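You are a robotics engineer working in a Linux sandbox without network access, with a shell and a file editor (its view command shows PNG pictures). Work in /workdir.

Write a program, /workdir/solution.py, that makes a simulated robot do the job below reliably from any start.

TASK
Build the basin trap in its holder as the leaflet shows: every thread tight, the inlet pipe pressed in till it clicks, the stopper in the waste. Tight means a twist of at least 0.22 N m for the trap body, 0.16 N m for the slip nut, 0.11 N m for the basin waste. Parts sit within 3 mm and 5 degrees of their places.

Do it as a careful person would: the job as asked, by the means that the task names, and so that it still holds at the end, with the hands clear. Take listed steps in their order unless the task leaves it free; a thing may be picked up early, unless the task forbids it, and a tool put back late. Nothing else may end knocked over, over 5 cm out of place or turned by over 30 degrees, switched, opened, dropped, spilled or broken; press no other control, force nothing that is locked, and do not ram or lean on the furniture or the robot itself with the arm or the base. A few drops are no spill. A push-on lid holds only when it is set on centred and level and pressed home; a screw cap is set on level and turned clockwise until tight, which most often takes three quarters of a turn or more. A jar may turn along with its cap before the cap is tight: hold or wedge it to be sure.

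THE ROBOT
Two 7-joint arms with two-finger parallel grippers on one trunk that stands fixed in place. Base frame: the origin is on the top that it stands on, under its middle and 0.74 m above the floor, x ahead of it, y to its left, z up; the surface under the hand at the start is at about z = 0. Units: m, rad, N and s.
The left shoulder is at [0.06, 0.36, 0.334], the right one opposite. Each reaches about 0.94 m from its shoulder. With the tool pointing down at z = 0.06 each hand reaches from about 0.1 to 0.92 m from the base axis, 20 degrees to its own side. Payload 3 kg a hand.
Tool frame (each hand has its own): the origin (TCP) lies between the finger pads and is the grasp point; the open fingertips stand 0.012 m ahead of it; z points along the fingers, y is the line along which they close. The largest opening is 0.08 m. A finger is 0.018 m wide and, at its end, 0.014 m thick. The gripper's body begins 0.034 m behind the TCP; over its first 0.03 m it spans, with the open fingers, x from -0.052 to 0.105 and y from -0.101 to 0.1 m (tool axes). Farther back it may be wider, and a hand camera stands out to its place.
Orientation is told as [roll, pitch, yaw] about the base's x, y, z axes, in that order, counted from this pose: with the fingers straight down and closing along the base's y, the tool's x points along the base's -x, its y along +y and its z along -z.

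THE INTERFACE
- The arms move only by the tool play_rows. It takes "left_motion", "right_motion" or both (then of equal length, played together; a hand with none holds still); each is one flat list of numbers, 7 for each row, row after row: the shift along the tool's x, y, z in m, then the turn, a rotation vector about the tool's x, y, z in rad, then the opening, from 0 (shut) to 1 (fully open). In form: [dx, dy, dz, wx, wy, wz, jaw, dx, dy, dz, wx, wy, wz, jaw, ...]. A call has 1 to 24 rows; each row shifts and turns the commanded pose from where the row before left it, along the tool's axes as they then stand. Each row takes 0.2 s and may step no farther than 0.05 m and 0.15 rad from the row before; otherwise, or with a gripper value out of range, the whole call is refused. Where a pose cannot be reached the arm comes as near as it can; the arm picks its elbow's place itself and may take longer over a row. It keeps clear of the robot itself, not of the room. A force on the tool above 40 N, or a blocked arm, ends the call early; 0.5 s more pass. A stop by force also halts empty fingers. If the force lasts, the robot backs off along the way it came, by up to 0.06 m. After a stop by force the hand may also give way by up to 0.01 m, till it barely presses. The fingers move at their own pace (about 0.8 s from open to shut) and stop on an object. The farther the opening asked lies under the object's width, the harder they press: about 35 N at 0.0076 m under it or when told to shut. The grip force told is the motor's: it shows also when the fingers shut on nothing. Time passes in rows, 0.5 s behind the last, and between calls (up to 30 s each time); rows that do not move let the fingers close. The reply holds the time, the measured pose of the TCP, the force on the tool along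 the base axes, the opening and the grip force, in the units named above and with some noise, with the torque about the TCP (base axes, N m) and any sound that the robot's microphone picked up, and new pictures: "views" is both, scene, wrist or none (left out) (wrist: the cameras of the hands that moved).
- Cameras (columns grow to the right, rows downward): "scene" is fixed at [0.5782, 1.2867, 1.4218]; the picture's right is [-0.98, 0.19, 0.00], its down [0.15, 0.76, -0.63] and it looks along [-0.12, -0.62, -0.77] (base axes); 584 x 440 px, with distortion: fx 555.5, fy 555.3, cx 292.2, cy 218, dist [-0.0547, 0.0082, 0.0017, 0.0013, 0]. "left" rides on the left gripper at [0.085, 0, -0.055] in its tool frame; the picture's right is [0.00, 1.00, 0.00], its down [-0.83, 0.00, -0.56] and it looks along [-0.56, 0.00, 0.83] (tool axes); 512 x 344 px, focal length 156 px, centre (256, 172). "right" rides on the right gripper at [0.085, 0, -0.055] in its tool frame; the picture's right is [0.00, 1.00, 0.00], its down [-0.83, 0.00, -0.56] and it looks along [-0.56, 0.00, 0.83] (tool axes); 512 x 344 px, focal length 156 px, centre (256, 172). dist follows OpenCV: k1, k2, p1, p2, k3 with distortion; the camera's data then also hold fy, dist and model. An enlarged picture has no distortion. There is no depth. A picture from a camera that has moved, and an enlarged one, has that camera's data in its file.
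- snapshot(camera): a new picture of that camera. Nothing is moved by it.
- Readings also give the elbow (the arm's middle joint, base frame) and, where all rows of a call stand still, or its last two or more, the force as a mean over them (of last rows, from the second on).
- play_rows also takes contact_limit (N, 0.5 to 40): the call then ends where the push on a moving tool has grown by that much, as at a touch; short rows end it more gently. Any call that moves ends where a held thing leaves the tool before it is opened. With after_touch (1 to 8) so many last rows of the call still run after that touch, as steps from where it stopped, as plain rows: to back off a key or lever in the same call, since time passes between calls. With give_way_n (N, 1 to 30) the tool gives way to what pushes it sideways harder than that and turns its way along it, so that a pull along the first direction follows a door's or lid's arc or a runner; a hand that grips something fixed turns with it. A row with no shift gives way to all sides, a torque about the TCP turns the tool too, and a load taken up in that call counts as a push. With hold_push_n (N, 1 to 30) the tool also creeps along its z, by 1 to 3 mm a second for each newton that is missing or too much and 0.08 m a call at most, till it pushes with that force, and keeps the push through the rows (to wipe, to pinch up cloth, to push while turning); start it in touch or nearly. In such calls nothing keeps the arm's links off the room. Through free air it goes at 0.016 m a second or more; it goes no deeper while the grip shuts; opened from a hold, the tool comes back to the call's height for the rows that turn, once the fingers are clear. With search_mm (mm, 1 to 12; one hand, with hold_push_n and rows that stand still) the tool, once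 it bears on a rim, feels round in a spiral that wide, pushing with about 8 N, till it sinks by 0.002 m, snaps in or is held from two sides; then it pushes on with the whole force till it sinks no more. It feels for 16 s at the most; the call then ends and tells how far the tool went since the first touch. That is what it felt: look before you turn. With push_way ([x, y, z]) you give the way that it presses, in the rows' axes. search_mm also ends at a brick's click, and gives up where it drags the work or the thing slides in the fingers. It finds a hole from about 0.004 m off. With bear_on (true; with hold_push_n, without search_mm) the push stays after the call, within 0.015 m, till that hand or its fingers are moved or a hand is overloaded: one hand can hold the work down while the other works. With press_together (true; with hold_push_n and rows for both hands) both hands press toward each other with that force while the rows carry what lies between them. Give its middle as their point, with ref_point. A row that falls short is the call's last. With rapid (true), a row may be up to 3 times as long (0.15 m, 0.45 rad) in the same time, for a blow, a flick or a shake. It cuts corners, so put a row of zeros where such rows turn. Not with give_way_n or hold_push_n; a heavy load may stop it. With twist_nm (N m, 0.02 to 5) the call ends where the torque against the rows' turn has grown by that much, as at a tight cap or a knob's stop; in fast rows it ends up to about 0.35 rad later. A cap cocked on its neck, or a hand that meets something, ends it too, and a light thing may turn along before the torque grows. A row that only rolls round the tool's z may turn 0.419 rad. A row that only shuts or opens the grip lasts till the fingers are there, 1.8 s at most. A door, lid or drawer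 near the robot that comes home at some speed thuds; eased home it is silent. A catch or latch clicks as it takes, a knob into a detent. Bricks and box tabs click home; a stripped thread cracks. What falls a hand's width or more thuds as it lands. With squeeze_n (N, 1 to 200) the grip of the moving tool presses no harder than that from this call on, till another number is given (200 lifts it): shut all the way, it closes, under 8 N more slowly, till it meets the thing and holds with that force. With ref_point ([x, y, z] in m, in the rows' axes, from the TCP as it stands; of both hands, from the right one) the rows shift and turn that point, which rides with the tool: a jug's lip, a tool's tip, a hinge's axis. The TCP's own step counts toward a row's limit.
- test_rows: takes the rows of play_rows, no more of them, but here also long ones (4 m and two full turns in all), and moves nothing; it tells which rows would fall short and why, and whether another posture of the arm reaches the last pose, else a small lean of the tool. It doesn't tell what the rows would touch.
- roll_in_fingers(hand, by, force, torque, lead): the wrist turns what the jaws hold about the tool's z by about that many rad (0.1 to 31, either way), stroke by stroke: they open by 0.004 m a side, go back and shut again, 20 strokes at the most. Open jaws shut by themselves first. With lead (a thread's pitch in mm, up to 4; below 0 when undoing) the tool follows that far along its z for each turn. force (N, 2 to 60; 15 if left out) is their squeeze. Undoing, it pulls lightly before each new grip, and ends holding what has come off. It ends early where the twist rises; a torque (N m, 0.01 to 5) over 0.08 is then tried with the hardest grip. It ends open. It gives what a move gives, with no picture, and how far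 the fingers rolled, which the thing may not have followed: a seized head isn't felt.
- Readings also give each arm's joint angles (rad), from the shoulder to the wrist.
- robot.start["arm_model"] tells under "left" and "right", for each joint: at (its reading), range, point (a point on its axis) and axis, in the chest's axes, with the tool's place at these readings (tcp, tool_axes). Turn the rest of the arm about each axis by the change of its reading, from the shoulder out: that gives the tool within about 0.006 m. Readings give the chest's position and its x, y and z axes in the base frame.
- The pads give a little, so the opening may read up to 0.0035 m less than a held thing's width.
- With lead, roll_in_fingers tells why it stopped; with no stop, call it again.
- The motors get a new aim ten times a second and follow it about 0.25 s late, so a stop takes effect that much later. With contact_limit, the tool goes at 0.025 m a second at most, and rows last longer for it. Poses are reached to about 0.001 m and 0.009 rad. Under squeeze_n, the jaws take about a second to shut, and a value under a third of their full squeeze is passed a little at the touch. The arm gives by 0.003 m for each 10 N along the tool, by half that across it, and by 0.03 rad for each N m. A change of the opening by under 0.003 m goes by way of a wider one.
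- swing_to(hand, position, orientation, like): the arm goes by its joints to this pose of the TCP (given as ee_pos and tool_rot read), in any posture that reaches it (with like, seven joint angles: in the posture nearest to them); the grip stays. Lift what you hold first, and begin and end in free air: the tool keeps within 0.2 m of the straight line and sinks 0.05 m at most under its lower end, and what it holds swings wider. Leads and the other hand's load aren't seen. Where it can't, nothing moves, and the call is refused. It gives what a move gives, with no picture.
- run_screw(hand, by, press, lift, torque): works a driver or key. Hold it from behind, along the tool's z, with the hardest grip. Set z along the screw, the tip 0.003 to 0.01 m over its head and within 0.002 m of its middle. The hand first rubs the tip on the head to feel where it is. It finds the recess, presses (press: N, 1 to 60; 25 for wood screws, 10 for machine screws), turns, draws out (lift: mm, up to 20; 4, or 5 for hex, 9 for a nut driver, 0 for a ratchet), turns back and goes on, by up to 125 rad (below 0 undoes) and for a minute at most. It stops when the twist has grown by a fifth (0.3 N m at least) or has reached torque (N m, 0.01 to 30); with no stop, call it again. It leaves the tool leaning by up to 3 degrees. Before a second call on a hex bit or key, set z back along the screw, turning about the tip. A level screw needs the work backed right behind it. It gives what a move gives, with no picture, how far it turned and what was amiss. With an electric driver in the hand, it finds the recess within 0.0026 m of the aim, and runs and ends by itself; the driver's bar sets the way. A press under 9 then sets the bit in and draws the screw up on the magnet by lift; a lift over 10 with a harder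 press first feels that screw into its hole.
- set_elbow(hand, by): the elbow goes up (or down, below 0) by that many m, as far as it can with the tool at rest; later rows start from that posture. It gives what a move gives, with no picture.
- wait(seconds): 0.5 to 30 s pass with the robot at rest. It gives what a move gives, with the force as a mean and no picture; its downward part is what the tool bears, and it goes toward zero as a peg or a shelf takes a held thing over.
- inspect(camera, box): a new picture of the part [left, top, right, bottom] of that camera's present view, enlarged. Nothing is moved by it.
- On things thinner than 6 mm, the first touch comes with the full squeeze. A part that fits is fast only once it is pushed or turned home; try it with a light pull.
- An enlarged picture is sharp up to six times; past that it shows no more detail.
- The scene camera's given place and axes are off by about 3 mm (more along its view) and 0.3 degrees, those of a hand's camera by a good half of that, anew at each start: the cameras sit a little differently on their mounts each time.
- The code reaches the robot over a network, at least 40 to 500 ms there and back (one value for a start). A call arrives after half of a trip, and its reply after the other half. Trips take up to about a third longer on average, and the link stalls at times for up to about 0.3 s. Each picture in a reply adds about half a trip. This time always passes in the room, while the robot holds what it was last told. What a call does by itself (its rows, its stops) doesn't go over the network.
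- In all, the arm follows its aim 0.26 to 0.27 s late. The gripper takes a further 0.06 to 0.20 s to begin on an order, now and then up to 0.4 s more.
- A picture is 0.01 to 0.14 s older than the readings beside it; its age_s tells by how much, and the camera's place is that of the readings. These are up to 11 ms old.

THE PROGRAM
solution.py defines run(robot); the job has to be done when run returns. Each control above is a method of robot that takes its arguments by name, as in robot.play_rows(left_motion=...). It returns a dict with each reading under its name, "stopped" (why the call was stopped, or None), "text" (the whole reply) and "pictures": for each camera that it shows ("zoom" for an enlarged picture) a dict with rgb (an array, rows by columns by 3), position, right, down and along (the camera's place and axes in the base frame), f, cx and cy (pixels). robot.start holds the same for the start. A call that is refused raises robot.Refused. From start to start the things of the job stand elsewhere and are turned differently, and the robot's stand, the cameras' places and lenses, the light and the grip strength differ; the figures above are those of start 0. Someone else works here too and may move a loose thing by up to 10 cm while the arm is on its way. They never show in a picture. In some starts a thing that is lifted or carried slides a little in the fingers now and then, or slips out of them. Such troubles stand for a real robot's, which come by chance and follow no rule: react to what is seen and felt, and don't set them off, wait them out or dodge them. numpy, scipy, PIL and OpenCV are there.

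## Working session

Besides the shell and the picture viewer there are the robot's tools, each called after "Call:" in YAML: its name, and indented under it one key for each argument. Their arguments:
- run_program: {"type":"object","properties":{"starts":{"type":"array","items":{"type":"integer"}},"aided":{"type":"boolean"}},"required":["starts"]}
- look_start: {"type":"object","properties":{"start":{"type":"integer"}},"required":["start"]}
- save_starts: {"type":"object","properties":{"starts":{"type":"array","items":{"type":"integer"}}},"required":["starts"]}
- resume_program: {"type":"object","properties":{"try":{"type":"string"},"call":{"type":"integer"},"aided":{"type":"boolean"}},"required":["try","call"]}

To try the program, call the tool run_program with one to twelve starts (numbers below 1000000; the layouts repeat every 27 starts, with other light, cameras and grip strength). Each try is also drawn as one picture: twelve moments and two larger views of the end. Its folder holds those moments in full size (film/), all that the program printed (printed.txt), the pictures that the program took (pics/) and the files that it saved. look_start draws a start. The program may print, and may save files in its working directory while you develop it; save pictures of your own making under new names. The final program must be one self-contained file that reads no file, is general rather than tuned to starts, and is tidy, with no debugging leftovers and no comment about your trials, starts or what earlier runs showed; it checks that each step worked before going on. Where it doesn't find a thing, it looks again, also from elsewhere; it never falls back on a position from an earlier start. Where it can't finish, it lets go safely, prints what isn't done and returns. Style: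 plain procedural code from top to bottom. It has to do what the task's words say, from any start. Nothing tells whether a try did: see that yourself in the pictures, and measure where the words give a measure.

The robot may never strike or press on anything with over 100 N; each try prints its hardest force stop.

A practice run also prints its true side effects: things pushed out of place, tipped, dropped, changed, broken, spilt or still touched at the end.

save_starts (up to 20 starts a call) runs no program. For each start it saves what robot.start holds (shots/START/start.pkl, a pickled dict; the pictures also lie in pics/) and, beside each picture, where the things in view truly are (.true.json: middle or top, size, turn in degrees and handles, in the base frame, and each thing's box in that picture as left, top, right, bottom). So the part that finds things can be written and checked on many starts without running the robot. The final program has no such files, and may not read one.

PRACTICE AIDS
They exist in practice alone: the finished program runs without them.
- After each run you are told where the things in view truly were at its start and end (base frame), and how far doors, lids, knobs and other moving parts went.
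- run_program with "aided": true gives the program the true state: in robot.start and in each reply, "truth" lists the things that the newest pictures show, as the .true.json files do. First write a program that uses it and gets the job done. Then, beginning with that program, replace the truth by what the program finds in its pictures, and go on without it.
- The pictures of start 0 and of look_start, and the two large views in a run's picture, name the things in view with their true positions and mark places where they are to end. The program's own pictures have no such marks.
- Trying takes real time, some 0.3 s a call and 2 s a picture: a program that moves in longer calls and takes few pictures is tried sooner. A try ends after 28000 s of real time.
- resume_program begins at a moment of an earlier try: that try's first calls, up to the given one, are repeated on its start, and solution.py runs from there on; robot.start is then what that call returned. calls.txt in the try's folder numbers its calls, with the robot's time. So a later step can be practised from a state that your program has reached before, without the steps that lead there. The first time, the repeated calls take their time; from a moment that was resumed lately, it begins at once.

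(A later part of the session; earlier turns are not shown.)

View /workdir/runs/066_start1049/film.png

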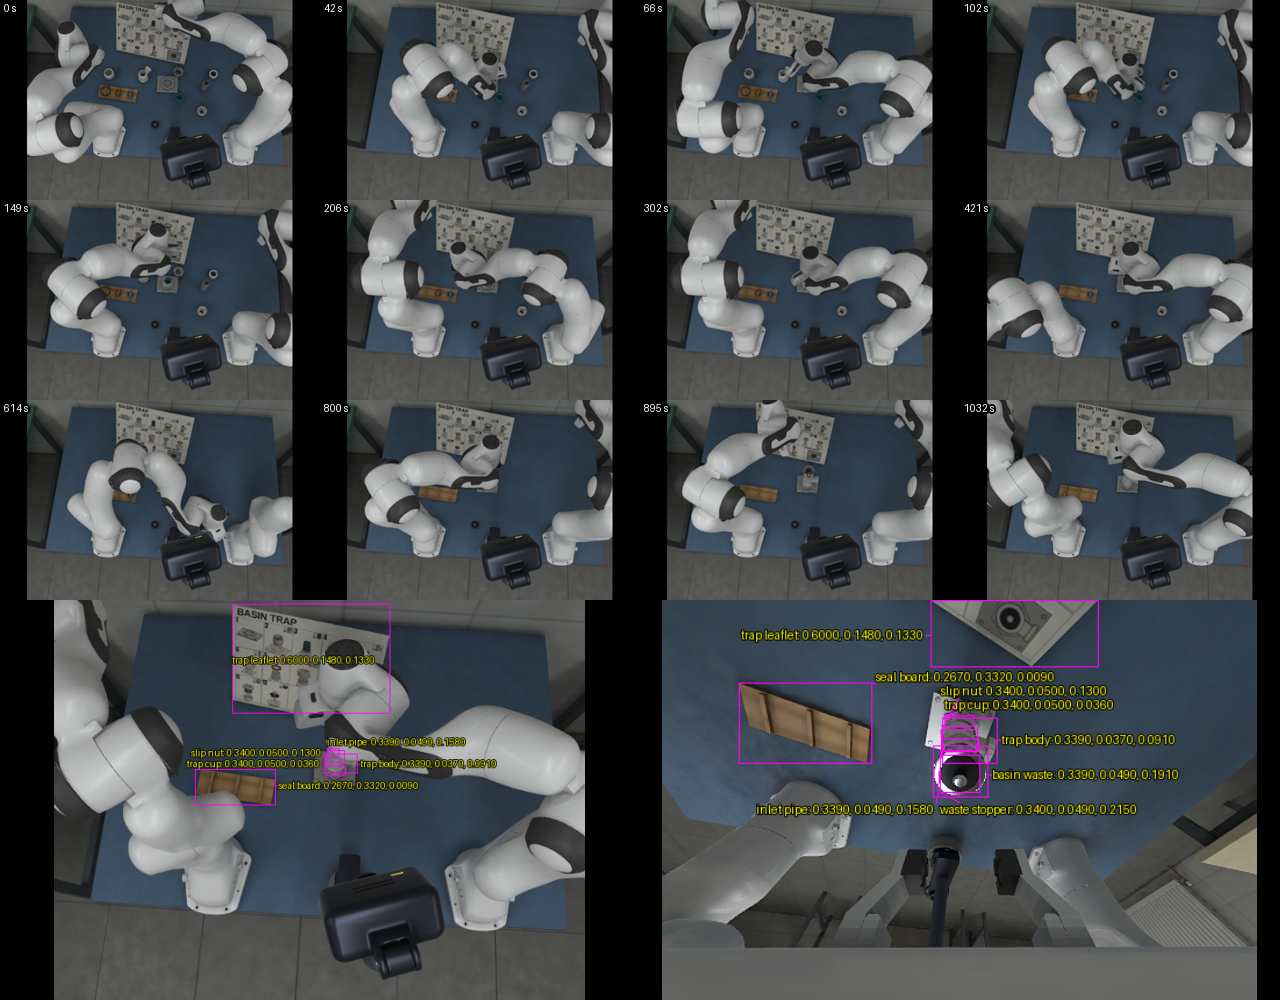

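Call:
run_program:
  starts: [1052,1053,1054,1055,1056,1057,1058,1059,1060,1061,1062,1063]

```text
start 1052: the program ran to its end; ended at 930 s after 479 calls; force stops 0; side effects: none; picture: runs/067_start1052/film.png
truly, at the start (base frame, m): trap cup middle [0.511, 0.257, 0.026], turned 74.0 degrees; hair catcher middle [0.507, 0.12, 0.026], turned -96.0 degrees; cup seal middle [0.411, 0.375, 0.02], turned -149.0 degrees; dip pipe middle [-0.028, 0.104, 0.055], turned 128.0 degrees; neck seal middle [0.347, 0.336, 0.021], turned -149.0 degrees; waste washer middle [0.287, 0.3, 0.02], turned -149.0 degrees; waste stopper middle [0.382, 0.039, 0.014], turned 41.0 degrees; trap body middle [0.397, 0.153, 0.037], turned -127.0 degrees; slip nut middle [0.239, 0.183, 0.012], turned -39.0 degrees; inlet pipe middle [0.329, -0.075, 0.024], turned 135.0 degrees; basin waste middle [0.115, -0.069, 0.019], turned -24.0 degrees; trap leaflet middle [0.524, -0.13, 0.133], turned -144.0 degrees; seal board middle [0.351, 0.339, 0.009], turned -149.0 degrees
truly, at the end (base frame, m): trap cup middle [0.276, 0.078, 0.036], turned -17.0 degrees; hair catcher middle [0.276, 0.078, 0.049], turned -54.0 degrees; cup seal middle [0.276, 0.078, 0.052], turned 162.0 degrees; dip pipe middle [0.276, 0.078, 0.095], turned 7.0 degrees; neck seal middle [0.276, 0.078, 0.134], turned 97.0 degrees; waste washer middle [0.276, 0.078, 0.171], turned -163.0 degrees; waste stopper middle [0.276, 0.078, 0.215], turned 11.0 degrees; trap body middle [0.266, 0.069, 0.091], turned -137.0 degrees; slip nut middle [0.276, 0.078, 0.13], turned -33.0 degrees; inlet pipe middle [0.276, 0.078, 0.158], turned 91.0 degrees; basin waste middle [0.276, 0.078, 0.191],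 turned -115.0 degrees; trap leaflet middle [0.524, -0.13, 0.133], turned -144.0 degrees; seal board middle [0.351, 0.339, 0.009], turned -149.0 degrees
Done: trap cup
Done: hair catcher
Done: cup seal
Done: trap body
Done: dip pipe
Trying again: the neck seal slipped from the fingers
Done: neck seal
Done: slip nut
Done: inlet pipe
Done: waste washer
Done: basin waste
Done: waste stopper

start 1053: the program ran to its end; ended at 1052 s after 506 calls; force stops 0; side effects: none; picture: runs/067_start1053/film.png
truly, at the start (base frame, m): trap cup middle [0.477, 0.272, 0.026], turned -36.0 degrees; hair catcher middle [0.583, 0.419, 0.026], turned -76.0 degrees; cup seal middle [0.449, 0.478, 0.02], turned -145.0 degrees; dip pipe middle [0.386, 0.016, 0.055], turned 174.0 degrees; neck seal middle [0.388, 0.435, 0.021], turned -145.0 degrees; waste washer middle [0.33, 0.395, 0.02], turned -145.0 degrees; waste stopper middle [0.162, 0.171, 0.014], turned -67.0 degrees; trap body middle [0.677, 0.303, 0.037], turned -110.0 degrees; slip nut middle [0.242, 0.067, 0.012], turned 93.0 degrees; inlet pipe middle [0.059, 0.113, 0.024], turned 59.0 degrees; basin waste middle [0.064, -0.092, 0.019], turned -30.0 degrees; trap leaflet middle [0.528, -0.077, 0.133], turned -139.0 degrees; seal board middle [0.392, 0.438, 0.009], turned -145.0 degrees
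truly, at the end (base frame, m): trap cup middle [0.346, 0.149, 0.036], turned -76.0 degrees; cup seal middle [0.347, 0.149, 0.052], turned 146.0 degrees; dip pipe middle [0.347, 0.148, 0.095], turned 142.0 degrees; waste stopper middle [0.346, 0.148, 0.215], turned -66.0 degrees; trap body middle [0.337, 0.139, 0.091], turned -131.0 degrees; slip nut middle [0.346, 0.149, 0.13], turned -36.0 degrees; inlet pipe middle [0.347, 0.148, 0.158], turned -12.0 degrees; basin waste middle [0.347, 0.148, 0.191], turned 108.0 degrees; trap leaflet middle [0.528, -0.077, 0.133], turned -139.0 degrees; seal board middle [0.392, 0.438, 0.009], turned -145.0 degrees
Done: trap cup
Done: hair catcher
Done: cup seal
Done: trap body
Trying again: the dip pipe does not go in
Done: dip pipe
Done: neck seal
Done: slip nut
Done: inlet pipe
Done: waste washer
Done: basin waste
Done: waste stopper

start 1054: the program ran to its end; ended at 993 s after 460 calls; force stops 0; side effects: none; picture: runs/067_start1054/film.png
truly, at the start (base frame, m): trap cup middle [0.253, -0.115, 0.026], turned -91.0 degrees; hair catcher middle [0.077, 0.16, 0.026], turned 68.0 degrees; cup seal middle [0.263, 0.233, 0.02], turned -95.0 degrees; dip pipe middle [0.406, -0.308, 0.055], turned -12.0 degrees; neck seal middle [0.256, 0.158, 0.021], turned -95.0 degrees; waste washer middle [0.25, 0.088, 0.02], turned -95.0 degrees; waste stopper middle [0.156, 0.08, 0.014], turned -79.0 degrees; trap body middle [0.37, 0.341, 0.037], turned 124.0 degrees; slip nut middle [0.483, 0.051, 0.012], turned 156.0 degrees; inlet pipe middle [0.493, -0.259, 0.024], turned 58.0 degrees; basin waste middle [0.1, -0.166, 0.019], turned -88.0 degrees; trap leaflet middle [0.675, -0.088, 0.133],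 turned -83.0 degrees; seal board middle [0.257, 0.163, 0.009], turned -95.0 degrees
truly, at the end (base frame, m): trap cup middle [0.34, -0.05, 0.036], turned -92.0 degrees; hair catcher middle [0.341, -0.05, 0.049], turned -36.0 degrees; cup seal middle [0.34, -0.051, 0.052], turned -136.0 degrees; dip pipe middle [0.34, -0.05, 0.095], turned -34.0 degrees; neck seal middle [0.34, -0.05, 0.134], turned 129.0 degrees; waste washer middle [0.341, -0.05, 0.171], turned -174.0 degrees; waste stopper middle [0.341, -0.05, 0.215], turned -124.0 degrees; trap body middle [0.34, -0.063, 0.091], turned -90.0 degrees; slip nut middle [0.34, -0.05, 0.13], turned 51.0 degrees; inlet pipe middle [0.34, -0.05, 0.158], turned 35.0 degrees; basin waste middle [0.34, -0.05, 0.191], turned 127.0 degrees; seal board middle [0.257, 0.163, 0.009], turned -95.0 degrees; trap leaflet middle [0.675, -0.088, 0.133], turned -83.0 degrees
Done: trap cup
Done: hair catcher
Done: cup seal
Done: trap body
Done: dip pipe
Done: neck seal
Done: slip nut
Done: inlet pipe
Done: waste washer
Done: basin waste
Done: waste stopper

start 1055: the program ran to its end; ended at 871 s after 412 calls; force stops 0; side effects: none; picture: runs/067_start1055/film.png
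truly, at the start (base frame, m): trap cup middle [0.419, 0.173, 0.026], turned 87.0 degrees; hair catcher middle [0.482, 0.262, 0.026], turned -72.0 degrees; cup seal middle [0.441, 0.442, 0.02], turned -137.0 degrees; dip pipe middle [0.188, -0.152, 0.055], turned -128.0 degrees; neck seal middle [0.386, 0.39, 0.021], turned -137.0 degrees; waste washer middle [0.335, 0.342, 0.02], turned -137.0 degrees; waste stopper middle [0.383, 0.018, 0.014], turned -104.0 degrees; trap body middle [0.69, 0.285, 0.037], turned -121.0 degrees; slip nut middle [0.201, 0.17, 0.012], turned -109.0 degrees; inlet pipe middle [0.081, 0.208, 0.024], turned -18.0 degrees; basin waste middle [0.238, 0.019, 0.019], turned 123.0 degrees; trap leaflet middle [0.583, -0.05, 0.133], turned -122.0 degrees; seal board middle [0.39, 0.394, 0.009], turned -137.0 degrees
truly, at the end (base frame, m): trap cup middle [0.311, 0.113, 0.036], turned 103.0 degrees; hair catcher middle [0.311, 0.113, 0.049], turned -118.0 degrees; cup seal middle [0.312, 0.114, 0.052], turned 126.0 degrees; dip pipe middle [0.311, 0.114, 0.095], turned -107.0 degrees; neck seal middle [0.311, 0.114, 0.134], turned -137.0 degrees; waste washer middle [0.311, 0.114, 0.171], turned -68.0 degrees; waste stopper middle [0.31, 0.114, 0.215], turned -73.0 degrees; trap body middle [0.302, 0.104, 0.091], turned -135.0 degrees; slip nut middle [0.311, 0.113, 0.13], turned -161.0 degrees; inlet pipe middle [0.311, 0.114, 0.158], turned -101.0 degrees; basin waste middle [0.311, 0.114, 0.191], turned -115.0 degrees; trap leaflet middle [0.583, -0.05, 0.133], turned -122.0 degrees; seal board middle [0.39, 0.394, 0.009], turned -137.0 degrees
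Done: trap cup
Done: hair catcher
Done: cup seal
Done: trap body
Done: dip pipe
Done: neck seal
Done: slip nut
Done: inlet pipe
Done: waste washer
Done: basin waste
Done: waste stopper

start 1056: the program ran to its end; ended at 847 s after 424 calls; force stops 0; side effects: none; picture: runs/067_start1056/film.png
truly, at the start (base frame, m): trap cup middle [0.375, 0.379, 0.026], turned 75.0 degrees; hair catcher middle [0.28, -0.08, 0.026], turned -2.0 degrees; cup seal middle [0.229, 0.319, 0.02], turned -99.0 degrees; dip pipe middle [0.419, -0.225, 0.055], turned 41.0 degrees; neck seal middle [0.217, 0.244, 0.021], turned -99.0 degrees; waste washer middle [0.206, 0.175, 0.02], turned -99.0 degrees; waste stopper middle [0.192, -0.103, 0.014], turned -123.0 degrees; trap body middle [0.364, 0.264, 0.037], turned 117.0 degrees; slip nut middle [0.371, 0.144, 0.012], turned 45.0 degrees; inlet pipe middle [0.162, 0.082, 0.024], turned -11.0 degrees; basin waste middle [0.362, -0.109, 0.019], turned -15.0 degrees; trap leaflet middle [0.622, 0.08, 0.133], turned -83.0 degrees
truly, at the end (base frame, m): trap cup middle [0.34, 0.05, 0.036], turned 28.0 degrees; hair catcher middle [0.341, 0.05, 0.049], turned 13.0 degrees; cup seal middle [0.341, 0.05, 0.052], turned -106.0 degrees; dip pipe middle [0.341, 0.051, 0.095], turned -40.0 degrees; neck seal middle [0.34, 0.051, 0.134], turned 110.0 degrees; waste washer middle [0.34, 0.05, 0.171], turned 138.0 degrees; waste stopper middle [0.34, 0.051, 0.215], turned -63.0 degrees; trap body middle [0.339, 0.037, 0.091], turned -95.0 degrees; slip nut middle [0.34, 0.05, 0.13], turned 80.0 degrees; inlet pipe middle [0.34, 0.051, 0.158], turned -143.0 degrees; basin waste middle [0.34, 0.051, 0.191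], turned 63.0 degrees; trap leaflet middle [0.622, 0.08, 0.133], turned -83.0 degrees; seal board middle [0.218, 0.249, 0.009], turned -99.0 degrees
Done: trap cup
Done: hair catcher
Done: cup seal
Done: trap body
Done: dip pipe
Done: neck seal
Done: slip nut
Done: inlet pipe
Done: waste washer
Done: basin waste
Done: waste stopper

start 1057: the program ran to its end; ended at 946 s after 457 calls; force stops 0; side effects: none; picture: runs/067_start1057/film.png
truly, at the start (base frame, m): trap cup middle [0.421, 0.163, 0.026], turned 29.0 degrees; hair catcher middle [0.435, 0.345, 0.026], turned 145.0 degrees; cup seal middle [0.308, 0.361, 0.02], turned -91.0 degrees; dip pipe middle [0.476, -0.216, 0.055], turned 15.0 degrees; neck seal middle [0.307, 0.286, 0.021], turned -91.0 degrees; waste washer middle [0.306, 0.216, 0.02], turned -91.0 degrees; waste stopper middle [0.191, -0.164, 0.014], turned 73.0 degrees; trap body middle [0.449, 0.491, 0.037], turned 88.0 degrees; slip nut middle [0.289, -0.073, 0.012], turned -95.0 degrees; inlet pipe middle [0.327, -0.167, 0.024], turned -111.0 degrees; basin waste middle [0.184, -0.037, 0.019], turned -168.0 degrees; trap leaflet middle [0.648, 0.13, 0.133], turned -110.0 degrees; seal board middle [0.307, 0.291, 0.009], turned -91.0 degrees
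truly, at the end (base frame, m): trap cup middle [0.34, 0.05, 0.036], turned 29.0 degrees; cup seal middle [0.339, 0.05, 0.052], turned -178.0 degrees; dip pipe middle [0.34, 0.05, 0.095], turned -48.0 degrees; neck seal middle [0.34, 0.05, 0.134], turned 101.0 degrees; waste stopper middle [0.34, 0.05, 0.215], turned 118.0 degrees; trap body middle [0.339, 0.037, 0.091], turned -94.0 degrees; slip nut middle [0.34, 0.05, 0.13], turned 149.0 degrees; inlet pipe middle [0.34, 0.05, 0.158], turned -169.0 degrees; basin waste middle [0.34, 0.05, 0.191], turned -3.0 degrees; trap leaflet middle [0.648, 0.13, 0.133], turned -110.0 degrees; seal board middle [0.307, 0.291, 0.009], turned -91.0 degrees
Done: trap cup
Done: hair catcher
Done: cup seal
Done: trap body
Done: dip pipe
Done: neck seal
Done: slip nut
Done: inlet pipe
Done: waste washer
Done: basin waste
Done: waste stopper

start 1058: the program ran to its end; ended at 874 s after 406 calls; force stops 0; side effects: none; picture: runs/067_start1058/film.png
truly, at the start (base frame, m): trap cup middle [0.597, 0.412, 0.026], turned 160.0 degrees; hair catcher middle [0.536, 0.291, 0.026], turned -125.0 degrees; cup seal middle [0.401, 0.365, 0.02], turned -149.0 degrees; dip pipe middle [0.197, -0.088, 0.055], turned 58.0 degrees; neck seal middle [0.337, 0.326, 0.021], turned -149.0 degrees; waste washer middle [0.277, 0.29, 0.02], turned -149.0 degrees; waste stopper middle [0.34, 0.002, 0.014], turned 39.0 degrees; trap body middle [0.449, 0.461, 0.037], turned -47.0 degrees; slip nut middle [0.176, 0.015, 0.012], turned 56.0 degrees; inlet pipe middle [0.131, 0.192, 0.024], turned 72.0 degrees; basin waste middle [0.17, -0.207, 0.019], turned -135.0 degrees; trap leaflet middle [0.558, -0.024, 0.133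], turned -141.0 degrees; seal board middle [0.341, 0.329, 0.009], turned -149.0 degrees
truly, at the end (base frame, m): trap cup middle [0.346, 0.149, 0.036], turned 103.0 degrees; hair catcher middle [0.346, 0.149, 0.049], turned -126.0 degrees; cup seal middle [0.346, 0.149, 0.052], turned 162.0 degrees; dip pipe middle [0.346, 0.148, 0.095], turned 2.0 degrees; neck seal middle [0.346, 0.148, 0.134], turned 62.0 degrees; waste washer middle [0.346, 0.148, 0.171], turned 108.0 degrees; waste stopper middle [0.347, 0.148, 0.215], turned 70.0 degrees; trap body middle [0.338, 0.139, 0.091], turned -132.0 degrees; slip nut middle [0.346, 0.149, 0.13], turned 172.0 degrees; inlet pipe middle [0.346, 0.148, 0.158], turned -58.0 degrees; basin waste middle [0.346, 0.148, 0.191], turned -41.0 degrees; trap leaflet middle [0.558, -0.024, 0.133], turned -141.0 degrees; seal board middle [0.341, 0.329, 0.009], turned -149.0 degrees
Done: trap cup
Done: hair catcher
Done: cup seal
Done: trap body
Done: dip pipe
Done: neck seal
Done: slip nut
Done: inlet pipe
Done: waste washer
Done: basin waste
Done: waste stopper

start 1059: the program ran to its end; ended at 1075 s after 488 calls; force stops 0; side effects: none; picture: runs/067_start1059/film.png
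truly, at the start (base frame, m): trap cup middle [0.455, 0.194, 0.026], turned 44.0 degrees; hair catcher middle [0.086, 0.241, 0.026], turned -72.0 degrees; cup seal middle [0.317, 0.426, 0.02], turned -105.0 degrees; dip pipe middle [0.289, -0.094, 0.055], turned 32.0 degrees; neck seal middle [0.299, 0.354, 0.021], turned -105.0 degrees; waste washer middle [0.281, 0.286, 0.02], turned -105.0 degrees; waste stopper middle [0.34, 0.03, 0.014], turned 95.0 degrees; trap body middle [0.431, 0.561, 0.037], turned 75.0 degrees; slip nut middle [0.185, 0.174, 0.012], turned -122.0 degrees; inlet pipe middle [0.473, 0.009, 0.024], turned 90.0 degrees; basin waste middle [0.107, 0.078, 0.019], turned -122.0 degrees; seal board middle [0.3, 0.358, 0.009], turned -105.0 degrees; trap leaflet middle [0.651, 0.222, 0.133], turned -81.0 degrees
truly, at the end (base frame, m): trap cup middle [0.34, 0.15, 0.036], turned 30.0 degrees; hair catcher middle [0.341, 0.15, 0.049], turned -87.0 degrees; cup seal middle [0.341, 0.149, 0.052], turned -145.0 degrees; dip pipe middle [0.341, 0.15, 0.095], turned -49.0 degrees; neck seal middle [0.341, 0.15, 0.134], turned 46.0 degrees; waste washer middle [0.342, 0.15, 0.171], turned 83.0 degrees; waste stopper middle [0.341, 0.149, 0.215], turned 101.0 degrees; trap body middle [0.341, 0.136, 0.091], turned -88.0 degrees; slip nut middle [0.34, 0.15, 0.13], turned -26.0 degrees; inlet pipe middle [0.341, 0.15, 0.158], turned -22.0 degrees; basin waste middle [0.341, 0.15, 0.191], turned 141.0 degrees; seal board middle [0.3, 0.358, 0.009], turned -105.0 degrees; trap leaflet middle [0.651, 0.222, 0.133], turned -81.0 degrees
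Done: trap cup
Done: hair catcher
Done: cup seal
Done: trap body
Done: dip pipe
Done: neck seal
Done: slip nut
Done: inlet pipe
Done: waste washer
Done: basin waste
Done: waste stopper

start 1060: the program ran to its end; ended at 1079 s after 555 calls; force stops 0; side effects: none; picture: runs/067_start1060/film.png
truly, at the start (base frame, m): trap cup middle [0.453, 0.268, 0.026], turned 17.0 degrees; hair catcher middle [0.49, 0.189, 0.026], turned 115.0 degrees; cup seal middle [0.347, 0.428, 0.02], turned -101.0 degrees; dip pipe middle [0.23, -0.009, 0.055], turned -59.0 degrees; neck seal middle [0.333, 0.354, 0.021], turned -101.0 degrees; waste washer middle [0.319, 0.286, 0.02], turned -101.0 degrees; waste stopper middle [0.142, 0.028, 0.014], turned 102.0 degrees; trap body middle [0.63, 0.425, 0.037], turned 12.0 degrees; slip nut middle [0.32, 0.01, 0.012], turned -40.0 degrees; inlet pipe middle [0.077, 0.086, 0.024], turned 12.0 degrees; basin waste middle [0.252, 0.125, 0.019], turned 20.0 degrees; trap leaflet middle [0.469, -0.117, 0.133], turned -125.0 degrees; seal board middle [0.334, 0.359, 0.009], turned -101.0 degrees
truly, at the end (base frame, m): trap cup middle [0.347, 0.149, 0.036], turned -16.0 degrees; hair catcher middle [0.346, 0.149, 0.049], turned 100.0 degrees; cup seal middle [0.346, 0.149, 0.052], turned 126.0 degrees; dip pipe middle [0.347, 0.149, 0.095], turned 2.0 degrees; neck seal middle [0.347, 0.149, 0.134], turned 32.0 degrees; waste washer middle [0.348, 0.15, 0.171], turned 19.0 degrees; waste stopper middle [0.347, 0.15, 0.215], turned 46.0 degrees; trap body middle [0.338, 0.139, 0.091], turned -131.0 degrees; slip nut middle [0.347, 0.149, 0.13], turned 152.0 degrees; inlet pipe middle [0.347, 0.149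, 0.158], turned 46.0 degrees; basin waste middle [0.347, 0.149, 0.191], turned 165.0 degrees; trap leaflet middle [0.469, -0.117, 0.133], turned -125.0 degrees; seal board middle [0.334, 0.359, 0.009], turned -101.0 degrees
Done: trap cup
Done: hair catcher
Done: cup seal
Done: trap body
Done: dip pipe
Done: neck seal
Done: slip nut
Done: inlet pipe
Done: waste washer
Trying again: the basin waste cannot be gripped
Done: basin waste
Done: waste stopper

start 1061: the program ran to its end; ended at 1065 s after 539 calls; force stops 0; side effects: none; picture: runs/067_start1061/film.png
truly, at the start (base frame, m): trap cup middle [0.485, 0.229, 0.026], turned 99.0 degrees; hair catcher middle [0.465, 0.363, 0.026], turned -43.0 degrees; cup seal middle [0.359, 0.47, 0.02], turned -121.0 degrees; dip pipe middle [0.383, 0.082, 0.055], turned -124.0 degrees; neck seal middle [0.32, 0.406, 0.021], turned -121.0 degrees; waste washer middle [0.285, 0.346, 0.02], turned -121.0 degrees; waste stopper middle [0.302, 0.024, 0.014], turned -65.0 degrees; trap body middle [0.635, 0.285, 0.037], turned 133.0 degrees; slip nut middle [0.266, 0.208, 0.012], turned 150.0 degrees; inlet pipe middle [0.219, -0.035, 0.024], turned -16.0 degrees; basin waste middle [0.167, 0.145, 0.019], turned -156.0 degrees; trap leaflet middle [0.541, -0.049, 0.133], turned -147.0 degrees; seal board middle [0.323, 0.41, 0.009], turned -121.0 degrees
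truly, at the end (base frame, m): trap cup middle [0.347, 0.149, 0.036], turned 104.0 degrees; hair catcher middle [0.347, 0.148, 0.049], turned 108.0 degrees; cup seal middle [0.347, 0.149, 0.052], turned 32.0 degrees; dip pipe middle [0.347, 0.149, 0.095], turned -139.0 degrees; neck seal middle [0.347, 0.149, 0.134], turned -49.0 degrees; waste washer middle [0.348, 0.148, 0.171], turned -117.0 degrees; waste stopper middle [0.348, 0.148, 0.215], turned -95.0 degrees; trap body middle [0.338, 0.139, 0.091], turned -134.0 degrees; slip nut middle [0.347, 0.149, 0.13], turned 82.0 degrees; inlet pipe middle [0.347, 0.149, 0.158], turned -74.0 degrees; basin waste middle [0.347, 0.149, 0.191], turned 39.0 degrees; trap leaflet middle [0.541, -0.049, 0.133], turned -147.0 degrees; seal board middle [0.323, 0.41, 0.009], turned -121.0 degrees
Done: trap cup
Done: hair catcher
Done: cup seal
Done: trap body
Done: dip pipe
Done: neck seal
Done: slip nut
Done: inlet pipe
Trying again: the waste washer slipped from the fingers
Done: waste washer
Trying again: the basin waste slipped from the fingers
Done: basin waste
Done: waste stopper

start 1062: the program ran to its end; ended at 876 s after 492 calls; force stops 0; side effects: none; picture: runs/067_start1062/film.png
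truly, at the start (base frame, m): trap cup middle [0.197, 0.065, 0.026], turned -43.0 degrees; hair catcher middle [0.34, 0.501, 0.026], turned -18.0 degrees; cup seal middle [0.306, 0.319, 0.02], turned -80.0 degrees; dip pipe middle [0.325, -0.125, 0.055], turned -84.0 degrees; neck seal middle [0.319, 0.245, 0.021], turned -80.0 degrees; waste washer middle [0.33, 0.176, 0.02], turned -80.0 degrees; waste stopper middle [0.164, 0.227, 0.014], turned 78.0 degrees; trap body middle [0.481, 0.302, 0.037], turned 80.0 degrees; slip nut middle [0.456, -0.071, 0.012], turned 53.0 degrees; inlet pipe middle [0.453, -0.199, 0.024], turned -72.0 degrees; basin waste middle [0.173, -0.106, 0.019], turned -32.0 degrees; trap leaflet middle [0.627, -0.031, 0.133], turned -97.0 degrees; seal board middle [0.318, 0.25, 0.009], turned -80.0 degrees
truly, at the end (base frame, m): trap cup middle [0.34, 0.05, 0.036], turned -93.0 degrees; cup seal middle [0.34, 0.05, 0.052], turned -68.0 degrees; dip pipe middle [0.34, 0.051, 0.095], turned 180.0 degrees; neck seal middle [0.34, 0.05, 0.134], turned 109.0 degrees; waste washer middle [0.34, 0.051, 0.171], turned 103.0 degrees; waste stopper middle [0.34, 0.051, 0.215], turned 79.0 degrees; trap body middle [0.339, 0.037, 0.091], turned -94.0 degrees; slip nut middle [0.34, 0.05, 0.13], turned -73.0 degrees; inlet pipe middle [0.34, 0.051, 0.158], turned -175.0 degrees; basin waste middle [0.34, 0.051, 0.191], turned 123.0 degrees; trap leaflet middle [0.627, -0.031, 0.133], turned -97.0 degrees; seal board middle [0.318, 0.251, 0.009], turned -81.0 degrees
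Done: trap cup
Done: hair catcher
Done: cup seal
Trying again: the trap body slipped from the fingers
Done: trap body
Trying again: the dip pipe has slid in the fingers
Trying again: the dip pipe slipped from the fingers
Done: dip pipe
Done: neck seal
Done: slip nut
Trying again: the inlet pipe slipped from the fingers
Done: inlet pipe
Done: waste washer
Done: basin waste
Done: waste stopper

start 1063: the program ran to its end; ended at 889 s after 431 calls; force stops 0; side effects: none; picture: runs/067_start1063/film.png
truly, at the start (base frame, m): trap cup middle [0.682, 0.282, 0.026], turned -124.0 degrees; hair catcher middle [0.282, 0.339, 0.026], turned 56.0 degrees; cup seal middle [0.534, 0.36, 0.02], turned -138.0 degrees; dip pipe middle [0.151, 0.183, 0.055], turned 118.0 degrees; neck seal middle [0.477, 0.311, 0.021], turned -138.0 degrees; waste washer middle [0.425, 0.264, 0.02], turned -138.0 degrees; waste stopper middle [0.211, -0.19, 0.014], turned -22.0 degrees; trap body middle [0.349, 0.514, 0.037], turned 37.0 degrees; slip nut middle [0.164, -0.044, 0.012], turned -4.0 degrees; inlet pipe middle [0.251, 0.08, 0.024], turned -143.0 degrees; basin waste middle [0.438, 0.084, 0.019], turned -113.0 degrees; trap leaflet middle [0.564, -0.011, 0.133], turned -136.0 degrees; seal board middle [0.481, 0.314, 0.009], turned -138.0 degrees
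truly, at the end (base frame, m): trap cup middle [0.347, 0.148, 0.036], turned 163.0 degrees; hair catcher middle [0.346, 0.149, 0.049], turned 72.0 degrees; cup seal middle [0.346, 0.149, 0.052], turned -169.0 degrees; dip pipe middle [0.347, 0.148, 0.095], turned 118.0 degrees; neck seal middle [0.347, 0.148, 0.134], turned -138.0 degrees; waste washer middle [0.347, 0.148, 0.171], turned -86.0 degrees; waste stopper middle [0.347, 0.148, 0.215], turned 23.0 degrees; trap body middle [0.337, 0.14, 0.091], turned -137.0 degrees; slip nut middle [0.347, 0.148, 0.13], turned -87.0 degrees; inlet pipe middle [0.347, 0.148, 0.158], turned -92.0 degrees; basin waste middle [0.347, 0.148, 0.191], turned 40.0 degrees; trap leaflet middle [0.564, -0.011, 0.133], turned -136.0 degrees; seal board middle [0.481, 0.314, 0.009], turned -139.0 degrees
Done: trap cup
Done: hair catcher
Done: cup seal
Done: trap body
Done: dip pipe
Done: neck seal
Done: slip nut
Done: inlet pipe
Done: waste washer
Done: basin waste
Done: waste stopper
```

View /workdir/runs/067_start1062/film.png

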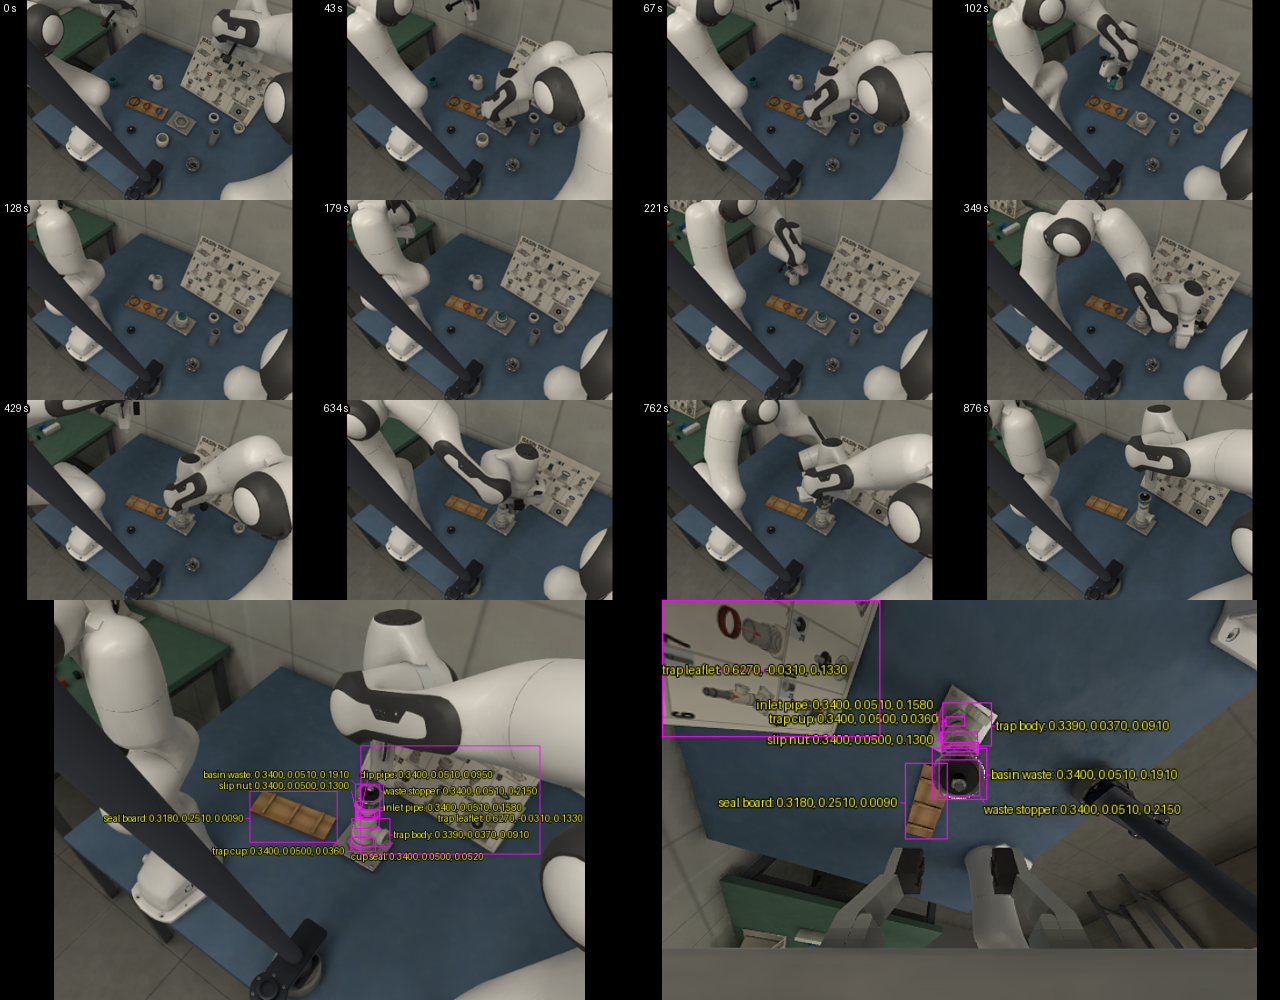

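```bash
cd /workdir && head -c 1500 runs/067_start1062/calls.txt; echo; grep -n -i "twist" runs/067_start1062/calls.txt | cut -c1-260 | head -30; wc -l src/*.py
```

```text
1 1.8 s play_rows
2 4.8 s play_rows
3 7.7 s play_rows
4 7.8 s snapshot
5 7.9 s inspect
6 7.9 s inspect
7 8.0 s inspect
8 8.1 s inspect
9 9.1 s snapshot
10 9.2 s inspect
11 9.2 s inspect
12 9.3 s inspect
13 9.4 s inspect
14 17.9 s swing_to
15 19.2 s swing_to
16 20.3 s wait
17 21.8 s swing_to
18 23.4 s swing_to
19 24.4 s wait
20 24.4 s inspect
21 27.1 s swing_to
22 28.1 s wait
23 28.1 s inspect
24 30.8 s swing_to
25 31.8 s wait
26 31.8 s inspect
27 33.7 s swing_to
28 35.6 s swing_to
29 36.7 s wait
30 38.2 s swing_to
31 39.9 s swing_to
32 40.9 s wait
33 41.0 s inspect
34 43.5 s swing_to
35 44.5 s wait
36 44.5 s inspect
37 47.2 s swing_to
38 48.2 s wait
39 48.3 s inspect
40 51.3 s swing_to
41 53.5 s swing_to
42 55.7 s swing_to
43 56.8 s wait
44 57.7 s play_rows
45 57.8 s inspect
46 60.3 s play_rows
47 61.3 s play_rows
48 62.2 s play_rows
49 63.5 s play_rows
50 64.7 s play_rows
51 64.8 s inspect
52 66.4 s swing_to
53 67.5 s wait
54 67.5 s inspect
55 68.7 s play_rows
56 69.6 s play_rows
57 70.6 s play_rows
58 71.5 s play_rows
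59 72.7 s play_rows
60 74.5 s play_rows
61 75.7 s play_rows
62 76.6 s play_rows
63 76.7 s inspect
64 79.5 s swing_to
65 81.1 s swing_to
66 82.2 s wait
67 83.7 s swing_to
68 85.2 s swing_to
69 86.6 s swing_to
70 88.2 s swing_to
71 89.2 s wait
72 90.4 s play_rows
73 90.5 s inspect
74 92.3 s play_rows
75 93.4 s play_rows
76 94.3 s play_rows
77 96.1 s play_rows
78 97.2 s play_rows
79 98.9 s swing_to
80 100.2 s swing_to
81 101.8 s swing_to
82 103.5 s swing_to
83 10
    28 src/00_head.py
    89 src/10_parts.py
   185 src/20_kin.py
   175 src/30_move.py
    99 src/40_see.py
   335 src/45_fit.py
   233 src/47_find.py
   311 src/50_plan.py
   234 src/60_look.py
   521 src/70_work.py
  2210 total
```

```bash
cd /workdir && cat src/00_head.py src/10_parts.py src/30_move.py
```

```text
"""Build the basin trap in its holder, part by part in the leaflet's order.

The hand cameras find the parts on the table and measure each one again before it is gripped, in the fingers and on
the trap. Threads are turned to a set twist, and the inlet pipe is pressed till it clicks. Units: m, rad, N.
"""
import cv2
import numpy as np
from scipy.spatial.transform import Rotation as Rot

HANDS = ('left', 'right')
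UP = np.array([0., 0., 1.])
TOOL_DOWN = np.diag([-1., 1., -1.])
FULL_OPENING, FINGERTIP, FINGER_WIDTH = 0.08, 0.012, 0.018
# The turns of the tool about the vertical, and its leans about the closing line, among which plans choose.
YAWS, LEANS = np.radians(np.arange(0, 360, 15)), (0, 0.3, -0.3, 0.6, -0.6, -0.8, 0.85, 1.0, 1.25)

# What the program knows at the moment: the robot, its last readings and the things on the table.
S = {}


class Trouble(Exception):
    """A step went wrong in a way that the step itself cannot mend."""


class Missing(Trouble):
    """A part is not where it was held or put."""


# ---------------------------------------------------------------- the things of the job

def shape(colour, outline, rims):
    """A turned part: its section as (radius, height) in mm, and which corners of it show as sharp circles.

    From the section follow the tilt at which the part tips over, and the tilts at which it can lie on the table.
    """
    outline = np.array(outline, float) / 1000
    hull = outline[cv2.convexHull(np.float32(outline), returnPoints=False)[:, 0]]
    sides = [side for side in np.roll(hull, -1, 0) - hull if side[1] > 0.012]
    return dict(colour=colour, outline=outline, rims=outline[rims], hull=hull, radius=outline[:, 0].max(),
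                height=outline[:, 1].max(), tipping=np.arctan2(outline[1, 0], outline[:, 1].mean()),
                lying=[np.arctan2(rise, out) for out, rise in sides])


def foot_height(name, axes):
    """How high the middle of a part's foot is when the part rests on the table with these axes."""
    radii, heights = PARTS[name]['hull'].T
    return (radii * np.hypot(*axes[:2, 2]) - heights * axes[2, 2]).max()


PARTS = {
    'trap cup': shape('pale', [(0, 0), (22.5, 0), (22.5, 14), (28.95, 14.2), (29.1, 40.3), (24, 40.3), (25, 52),
                               (21, 52), (20.3, 51), (20.3, 14), (0, 14)], [3, 4, 6, 7]),
    'hair catcher': shape('teal', [(0, 0), (19.85, 0), (20, 52), (17.7, 52), (17.5, 2), (0, 2)], [1, 2, 3]),
    'cup seal': shape('black', [(26.2, 0), (28.85, 0), (29.1, 4), (25.75, 4)], [0, 1, 2, 3]),
    'trap body': shape('pale', [(25, 0), (29.55, 0), (29.5, 12), (26, 12), (26, 60), (24, 62), (18.5, 62), (19, 74),
                                (16.7, 74), (16.3, 60), (22, 60)], [1, 7, 8]),
    'dip pipe': shape('pale', [(13.5, 0), (15.75, 0), (16, 90), (19.4, 90), (19.4, 91.85), (16, 92), (16.05, 110),
                               (13.5, 110)], [1, 4, 6, 7]),
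    'neck seal': shape('red', [(17.3, 0), (19.25, 0), (19.55, 6), (16.5, 6)], [0, 1, 2, 3]),
    'slip nut': shape('pale', [(20, 0), (24.7, 0), (24.7, 22.3), (23, 24), (16.65, 24), (16.8, 20.3), (20, 20.3)],
                      [1, 2, 4, 5]),
    'inlet pipe': shape('pale', [(10.4, 0), (12.55, 0), (13, 15), (16, 15), (16, 32), (25.1, 32.5), (25.1, 48),
                                 (22.15, 48), (21.2, 47), (21.2, 35), (10.45, 35)], [1, 5, 6, 7, 10]),
    'waste washer': shape('blue', [(14.6, 0), (20.05, 0), (20.35, 4), (14.1, 4)], [0, 1, 2, 3]),
    'basin waste': shape('chrome', [(17, 0), (20.15, 0), (20.5, 29), (29.25, 29.1), (29.3, 35.9), (28, 37), (18, 37),
                                    (17, 36)], [1, 3, 4, 6]),
    'waste stopper': shape('black', [(0, 0), (16.5, 0), (16.5, 8), (21.15, 8.3), (21.15, 10.6), (20, 12.4), (7, 12.5),
                                     (7, 26.2), (5, 28.5), (0, 28.5)], [3, 5, 8]),
}
SEALS = ('cup seal', 'neck seal', 'waste washer')
SOFT_SEALS, SQUASHED = SEALS[:2], 0.465
# The rim on which a ring may hang: its height and radius, where a finger presses and how far it wipes outward.
RIMS = {'cup seal': (0.062, 0.024, 0.031, 0.007), 'neck seal': (0.1496, 0.0145, 0.014, 0.007),
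        'waste washer': (0.1826, 0.023, 0.027, -0.007)}
# How far from the length of the board the fingers may close on a seal without meeting the rib under it.
ASLANT = {'cup seal': 0.72, 'neck seal': 0.5, 'waste washer': 0.95}
HEX_FOOT = 0.0222
# The outlet of the trap body: its height, and its pipe and its ring as (from, to, radius) along the body's x.
OUTLET_HEIGHT, OUTLET = 0.0373, np.array([(0.026, 0.0442, 0.0157), (0.0442, 0.056, 0.0194)])
HOLDER_PLATE = (0.0602, 0.05, 0.0095)
HOLDER_HEXAGONS, HOLDER_TOP = (0.0237, 0.0342), 0.02245
BOARD, RIB_TOP = (0.11, 0.038, 0.01), 0.018
LEAFLET_WIDTH, LEAFLET_DEPTH, LEAFLET_HEIGHT, LEAFLET_LEAN = 0.42, 0.195, 0.265, 0.125

# The tilt beyond which a part on the trap counts as tipped over.
STEEP = 0.35
TABLE_COLOUR = np.array([52., 73., 97.])
THREAD_PITCH, TURN_TO_TIGHT = 0.0024, np.radians(734)
# Where the second hand holds the inlet pipe, and how far the first can turn the waste above it at a time.
STEADY_HEIGHT, STROKE = 0.155, 1.1


def step(weight, grip, width, squeeze, seat, run=0.0, twist=0.0):
    """A step of the leaflet; lengths are given in mm.

    The part is gripped at a height over its foot, where the fingers read the width.
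    Its foot ends at the seat's height; a threaded part is set on higher by its run and turned to the twist (N m).
    """
    return dict(weight=weight, grip=grip / 1000, width=width / 1000, squeeze=squeeze, seat=seat / 1000,
                rest=(seat + run) / 1000, twist=twist)


STEPS = {
    'trap cup': step(0.39, 36, 56.5, 30, 10),
    'hair catcher': step(0.12, 52, 39.1, 20, 23.9),
    'cup seal': step(0.02, 10.5, 26.6, 10, 50),
    'trap body': step(0.61, 76, 39, 30, 54, run=4.8, twist=0.31),
    'dip pipe': step(0.28, 106, 31.5, 25, 39.6),
    'neck seal': step(0.02, 10.5, 18.2, 10, 131.6),
    'slip nut': step(0.12, 15, 49.4, 25, 118.1, run=6.3, twist=0.23),
    'inlet pipe': step(0.27, 40, 49.4, 30, 134.6),
    'waste washer': step(0.02, 11, 40, 10, 169.5),
    'basin waste': step(1.55, 36, 57.1, 30, 173, run=5.8, twist=0.2),
    'waste stopper': step(0.28, 27, 13, 25, 202),
}


# ---------------------------------------------------------------- moving

def call(control, **arguments):
    """Use a control of the robot and keep its readings."""
    reply = getattr(S['robot'], control)(**arguments)
    if 'left_ee_pos' in reply:
        S['now'] = reply
    S['sounds'] += str(reply.get('heard', ''))
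    if S['held'] and 'left the tool' in str(reply.get('stopped')):
        raise Missing('the %s slipped from the fingers' % S['held'])
    return reply


def joints(hand):
    return np.array(S['now'][hand + '_joint angles'])


def pose(hand):
    roll, pitch, yaw = S['now'][hand + '_tool_rot']
    return np.array(S['now'][hand + '_ee_pos']), tool_axes(yaw, pitch, roll)


def wrist_turn(hand):
    """The turn about the vertical that brings the last joint of a hand that points down to mid-range."""
    arm, q = S['arm'][hand], joints(hand)
    return (arm['range'][6].mean() - q[6]) * (forward(hand, q)[2][0, 6] @ arm['axes'][6])[2]


def play(hand, steps, **options):
    """Play rows of six numbers with the grip as last told."""
    rows = [float(value) for step in steps for value in (*step, S['jaw'][hand])]
    return call('play_rows', **{hand + '_motion': rows}, **options)


def bar(place, axes):
    """Keep the plans of this step away from a pose that was of no use."""
    S['barred'].append(place + HAND_BALLS[:, :3] @ axes.T)


def shift(hand, offset, turn=(0, 0, 0), stride=0.03, **options):
    """Shift and turn the tool in a straight line; both are given along the base axes."""
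    axes, offset = pose(hand)[1], np.array(offset, float)
    turn = axes.T @ turn
    count = int(max(1, np.ceil(np.linalg.norm(offset) / stride), np.ceil(np.linalg.norm(turn) / 0.14)))
    steps = [[*((axes @ turned(turn * i / count)).T @ offset / count), *(turn / count)] for i in range(count)]
    for first in range(0, count, 24):
        reply = play(hand, steps[first:first + 24], **options)
        if reply['stopped']:
            break
    return reply


def glide(hand, place, axes=None, **options):
    """Go to a pose in a straight line."""
    here, now = pose(hand)
    turn = np.zeros(3) if axes is None else Rot.from_matrix(axes @ now.T).as_rotvec()
    return shift(hand, place - here, turn, **options)


def set_opening(hand, opening, **options):
    S['jaw'][hand] = float(np.clip(opening / FULL_OPENING, 0, 1))
    return play(hand, np.zeros((2, 6)), **options)


def way_is_free(hand, start, goal, need):
    """Whether the straight way by the joints keeps the gap needed, or near its ends as much as they have."""
    count = int(np.abs(goal - start).max() / 0.04) + 3
    way = np.linspace(start, goal, count)
    gap = clearance(hand, way, S['now'][hand + '_opening'], S['load'][hand])
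    tcp = forward(hand, way)[0]
    least = np.minimum(gap[0] + 0.15 * np.linalg.norm(tcp - tcp[0], axis=1),
                       gap[-1] + 0.15 * np.linalg.norm(tcp - tcp[-1], axis=1)) - 0.003
    return (gap >= np.minimum(need, least)).all() and tcp[:, 2].min() > min(tcp[0, 2], tcp[-1, 2]) - 0.02


def stops_between(hand, start, goal):
    """Random raised postures near the straight way, and folded ones all round.

    Short detours come first, and low ones if a part is carried.
    """
    random, carrying = S['random'], bool(S['load'][hand])
    wide = np.minimum(np.linspace(0.1 if carrying else 1, 2, 250), 1)[:, None]
    near = start + random.uniform(-0.1, 1.1, (250, 1)) * (goal - start) + random.normal(size=(250, 7)) * 0.15 * wide
    tcp, tool = forward(hand, near)[:2]
    tcp += random.normal(size=tcp.shape) * 0.06 * wide
    tcp[:, 2:] = np.maximum(tcp[:, 2:], random.uniform(0.12 + 0.08 * wide, 0.26 + 0.22 * wide))
    folded = start + random.uniform(-0.2, 1.2, (150, 1)) * (goal - start)
    folded[:, 1:6] = random.uniform([-1.4, -0.5, 1.5, -0.4, -0.4], [0.3, 0.5, 2.8, 0.4, 0.4], (150, 5))
    folded[:, 5] += np.pi - folded[:, 1] - folded[:, 3]
    limits = S['arm'][hand]['range']
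    stops = np.clip(np.vstack([inverse(hand, tcp, tool, near)[0], folded]), limits[:, 0] + 0.1, limits[:, 1] - 0.1)
    detour = np.linalg.norm(stops - start, axis=1) + np.linalg.norm(stops - goal, axis=1)
    return stops[np.argsort(detour + 3 * carrying * forward(hand, stops)[0][:, 2])]


def find_way(hand, goal):
    """Postures that lead to the goal through free air, found by growing ways from both ends till they meet."""
    start = joints(hand)
    for need in (0.035, 0.02, 0.008):
        if way_is_free(hand, start, goal, need):
            return [goal]
        stops, trees = stops_between(hand, start, goal), ([[start]], [[goal]])
        for stop in stops[clearance(hand, stops, S['now'][hand + '_opening'], S['load'][hand]) > need]:
            links = []
            for tree in trees:
                nearest = tree[:1] + sorted(tree[1:], key=lambda way: np.linalg.norm(way[-1] - stop))[:2]
                link = next((way for way in nearest if way_is_free(hand, way[-1], stop, need)), None)
                if link:
                    tree.append(link + [stop])
                    links.append(link)
            if len(links) == 2:
                return links[0][1:] + [stop] + links[1][::-1]
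    return None


def swing(hand, goal):
    """Swing into a near posture, or go the same way by rows if that is refused; gives what stopped the arm."""
    tcps, tools = forward(hand, np.linspace(joints(hand), goal, 5)[1:])[:2]
    try:
        return call('swing_to', hand=hand, position=tcps[-1].tolist(), orientation=tool_angles(tools[-1]).tolist(),
                    like=goal.tolist())['stopped']
    except S['robot'].Refused as refusal:
        for tcp, tool in zip(tcps, tools):
            if glide(hand, tcp, tool, contact_limit=8)['stopped'] or np.linalg.norm(pose(hand)[0] - tcp) > 0.006:
                bar(tcps[-1], tools[-1])
                return refusal


def travel(hand, goal):
    """Bring the arm into a posture, in swings short enough to keep to the planned way."""
    free = clearance(hand, goal, S['now'][hand + '_opening'], S['load'][hand])[0] > -0.002
    way = find_way(hand, goal) if free else None
    if way is None:
        bar(*(one[0] for one in forward(hand, goal)[:2]))
        raise Trouble('no free way for the %s arm' % hand)
    for stop in way:
        start = joints(hand)
        count = int(np.ceil(max(np.abs(stop - start)[:6].max() / 0.6, abs(stop[6] - start[6]) / 1.5, 1e-3)))
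        for q in np.linspace(start, stop, count + 1)[1:]:
            stopped = swing(hand, q)
            if stopped:
                raise Trouble('the %s arm was stopped: %s' % (hand, stopped))
    call('wait', seconds=0.5)


def approach(hand, place, axes, way=UP, touch=6):
    """Come up to a pose from the side that way points to, in stages and stopping at a touch; tells if it got there."""
    for distance in (0.02, 0.007, 0):
        if (pose(hand)[0] - place) @ way > distance + 0.003 or distance == 0:
            reply = glide(hand, place + distance * way, axes, contact_limit=touch)
            if 'out of reach' in reply['text'] and np.linalg.norm(pose(hand)[0] - place - distance * way) > 0.003:
                bar(place, axes)
                return False
            if reply['stopped']:
                return False
    return True


def settle(hand, place, within):
    """Bob over a place till the arm, which lands a little differently each time, stands that near to it."""
    for slack in np.linspace(1, 3, 25):
        here, axes = pose(hand)
        if np.linalg.norm((place - here)[:2]) < within * slack and abs(place[2] - here[2]) < 0.001 * slack:
            break
        play(hand, [[*(axes.T @ offset), 0, 0, 0] for offset in (0.002 * UP, 0.6 * (place - here) - 0.002 * UP)])


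def push_down(hand, force, rows=6, **options):
    """Let the tool creep down till it pushes with a force."""
    way = -pose(hand)[1][2]
    if way[2] < 0.999:
        options['push_way'] = way.tolist()
    return play(hand, np.zeros((rows, 6)), hold_push_n=force, **options)
```

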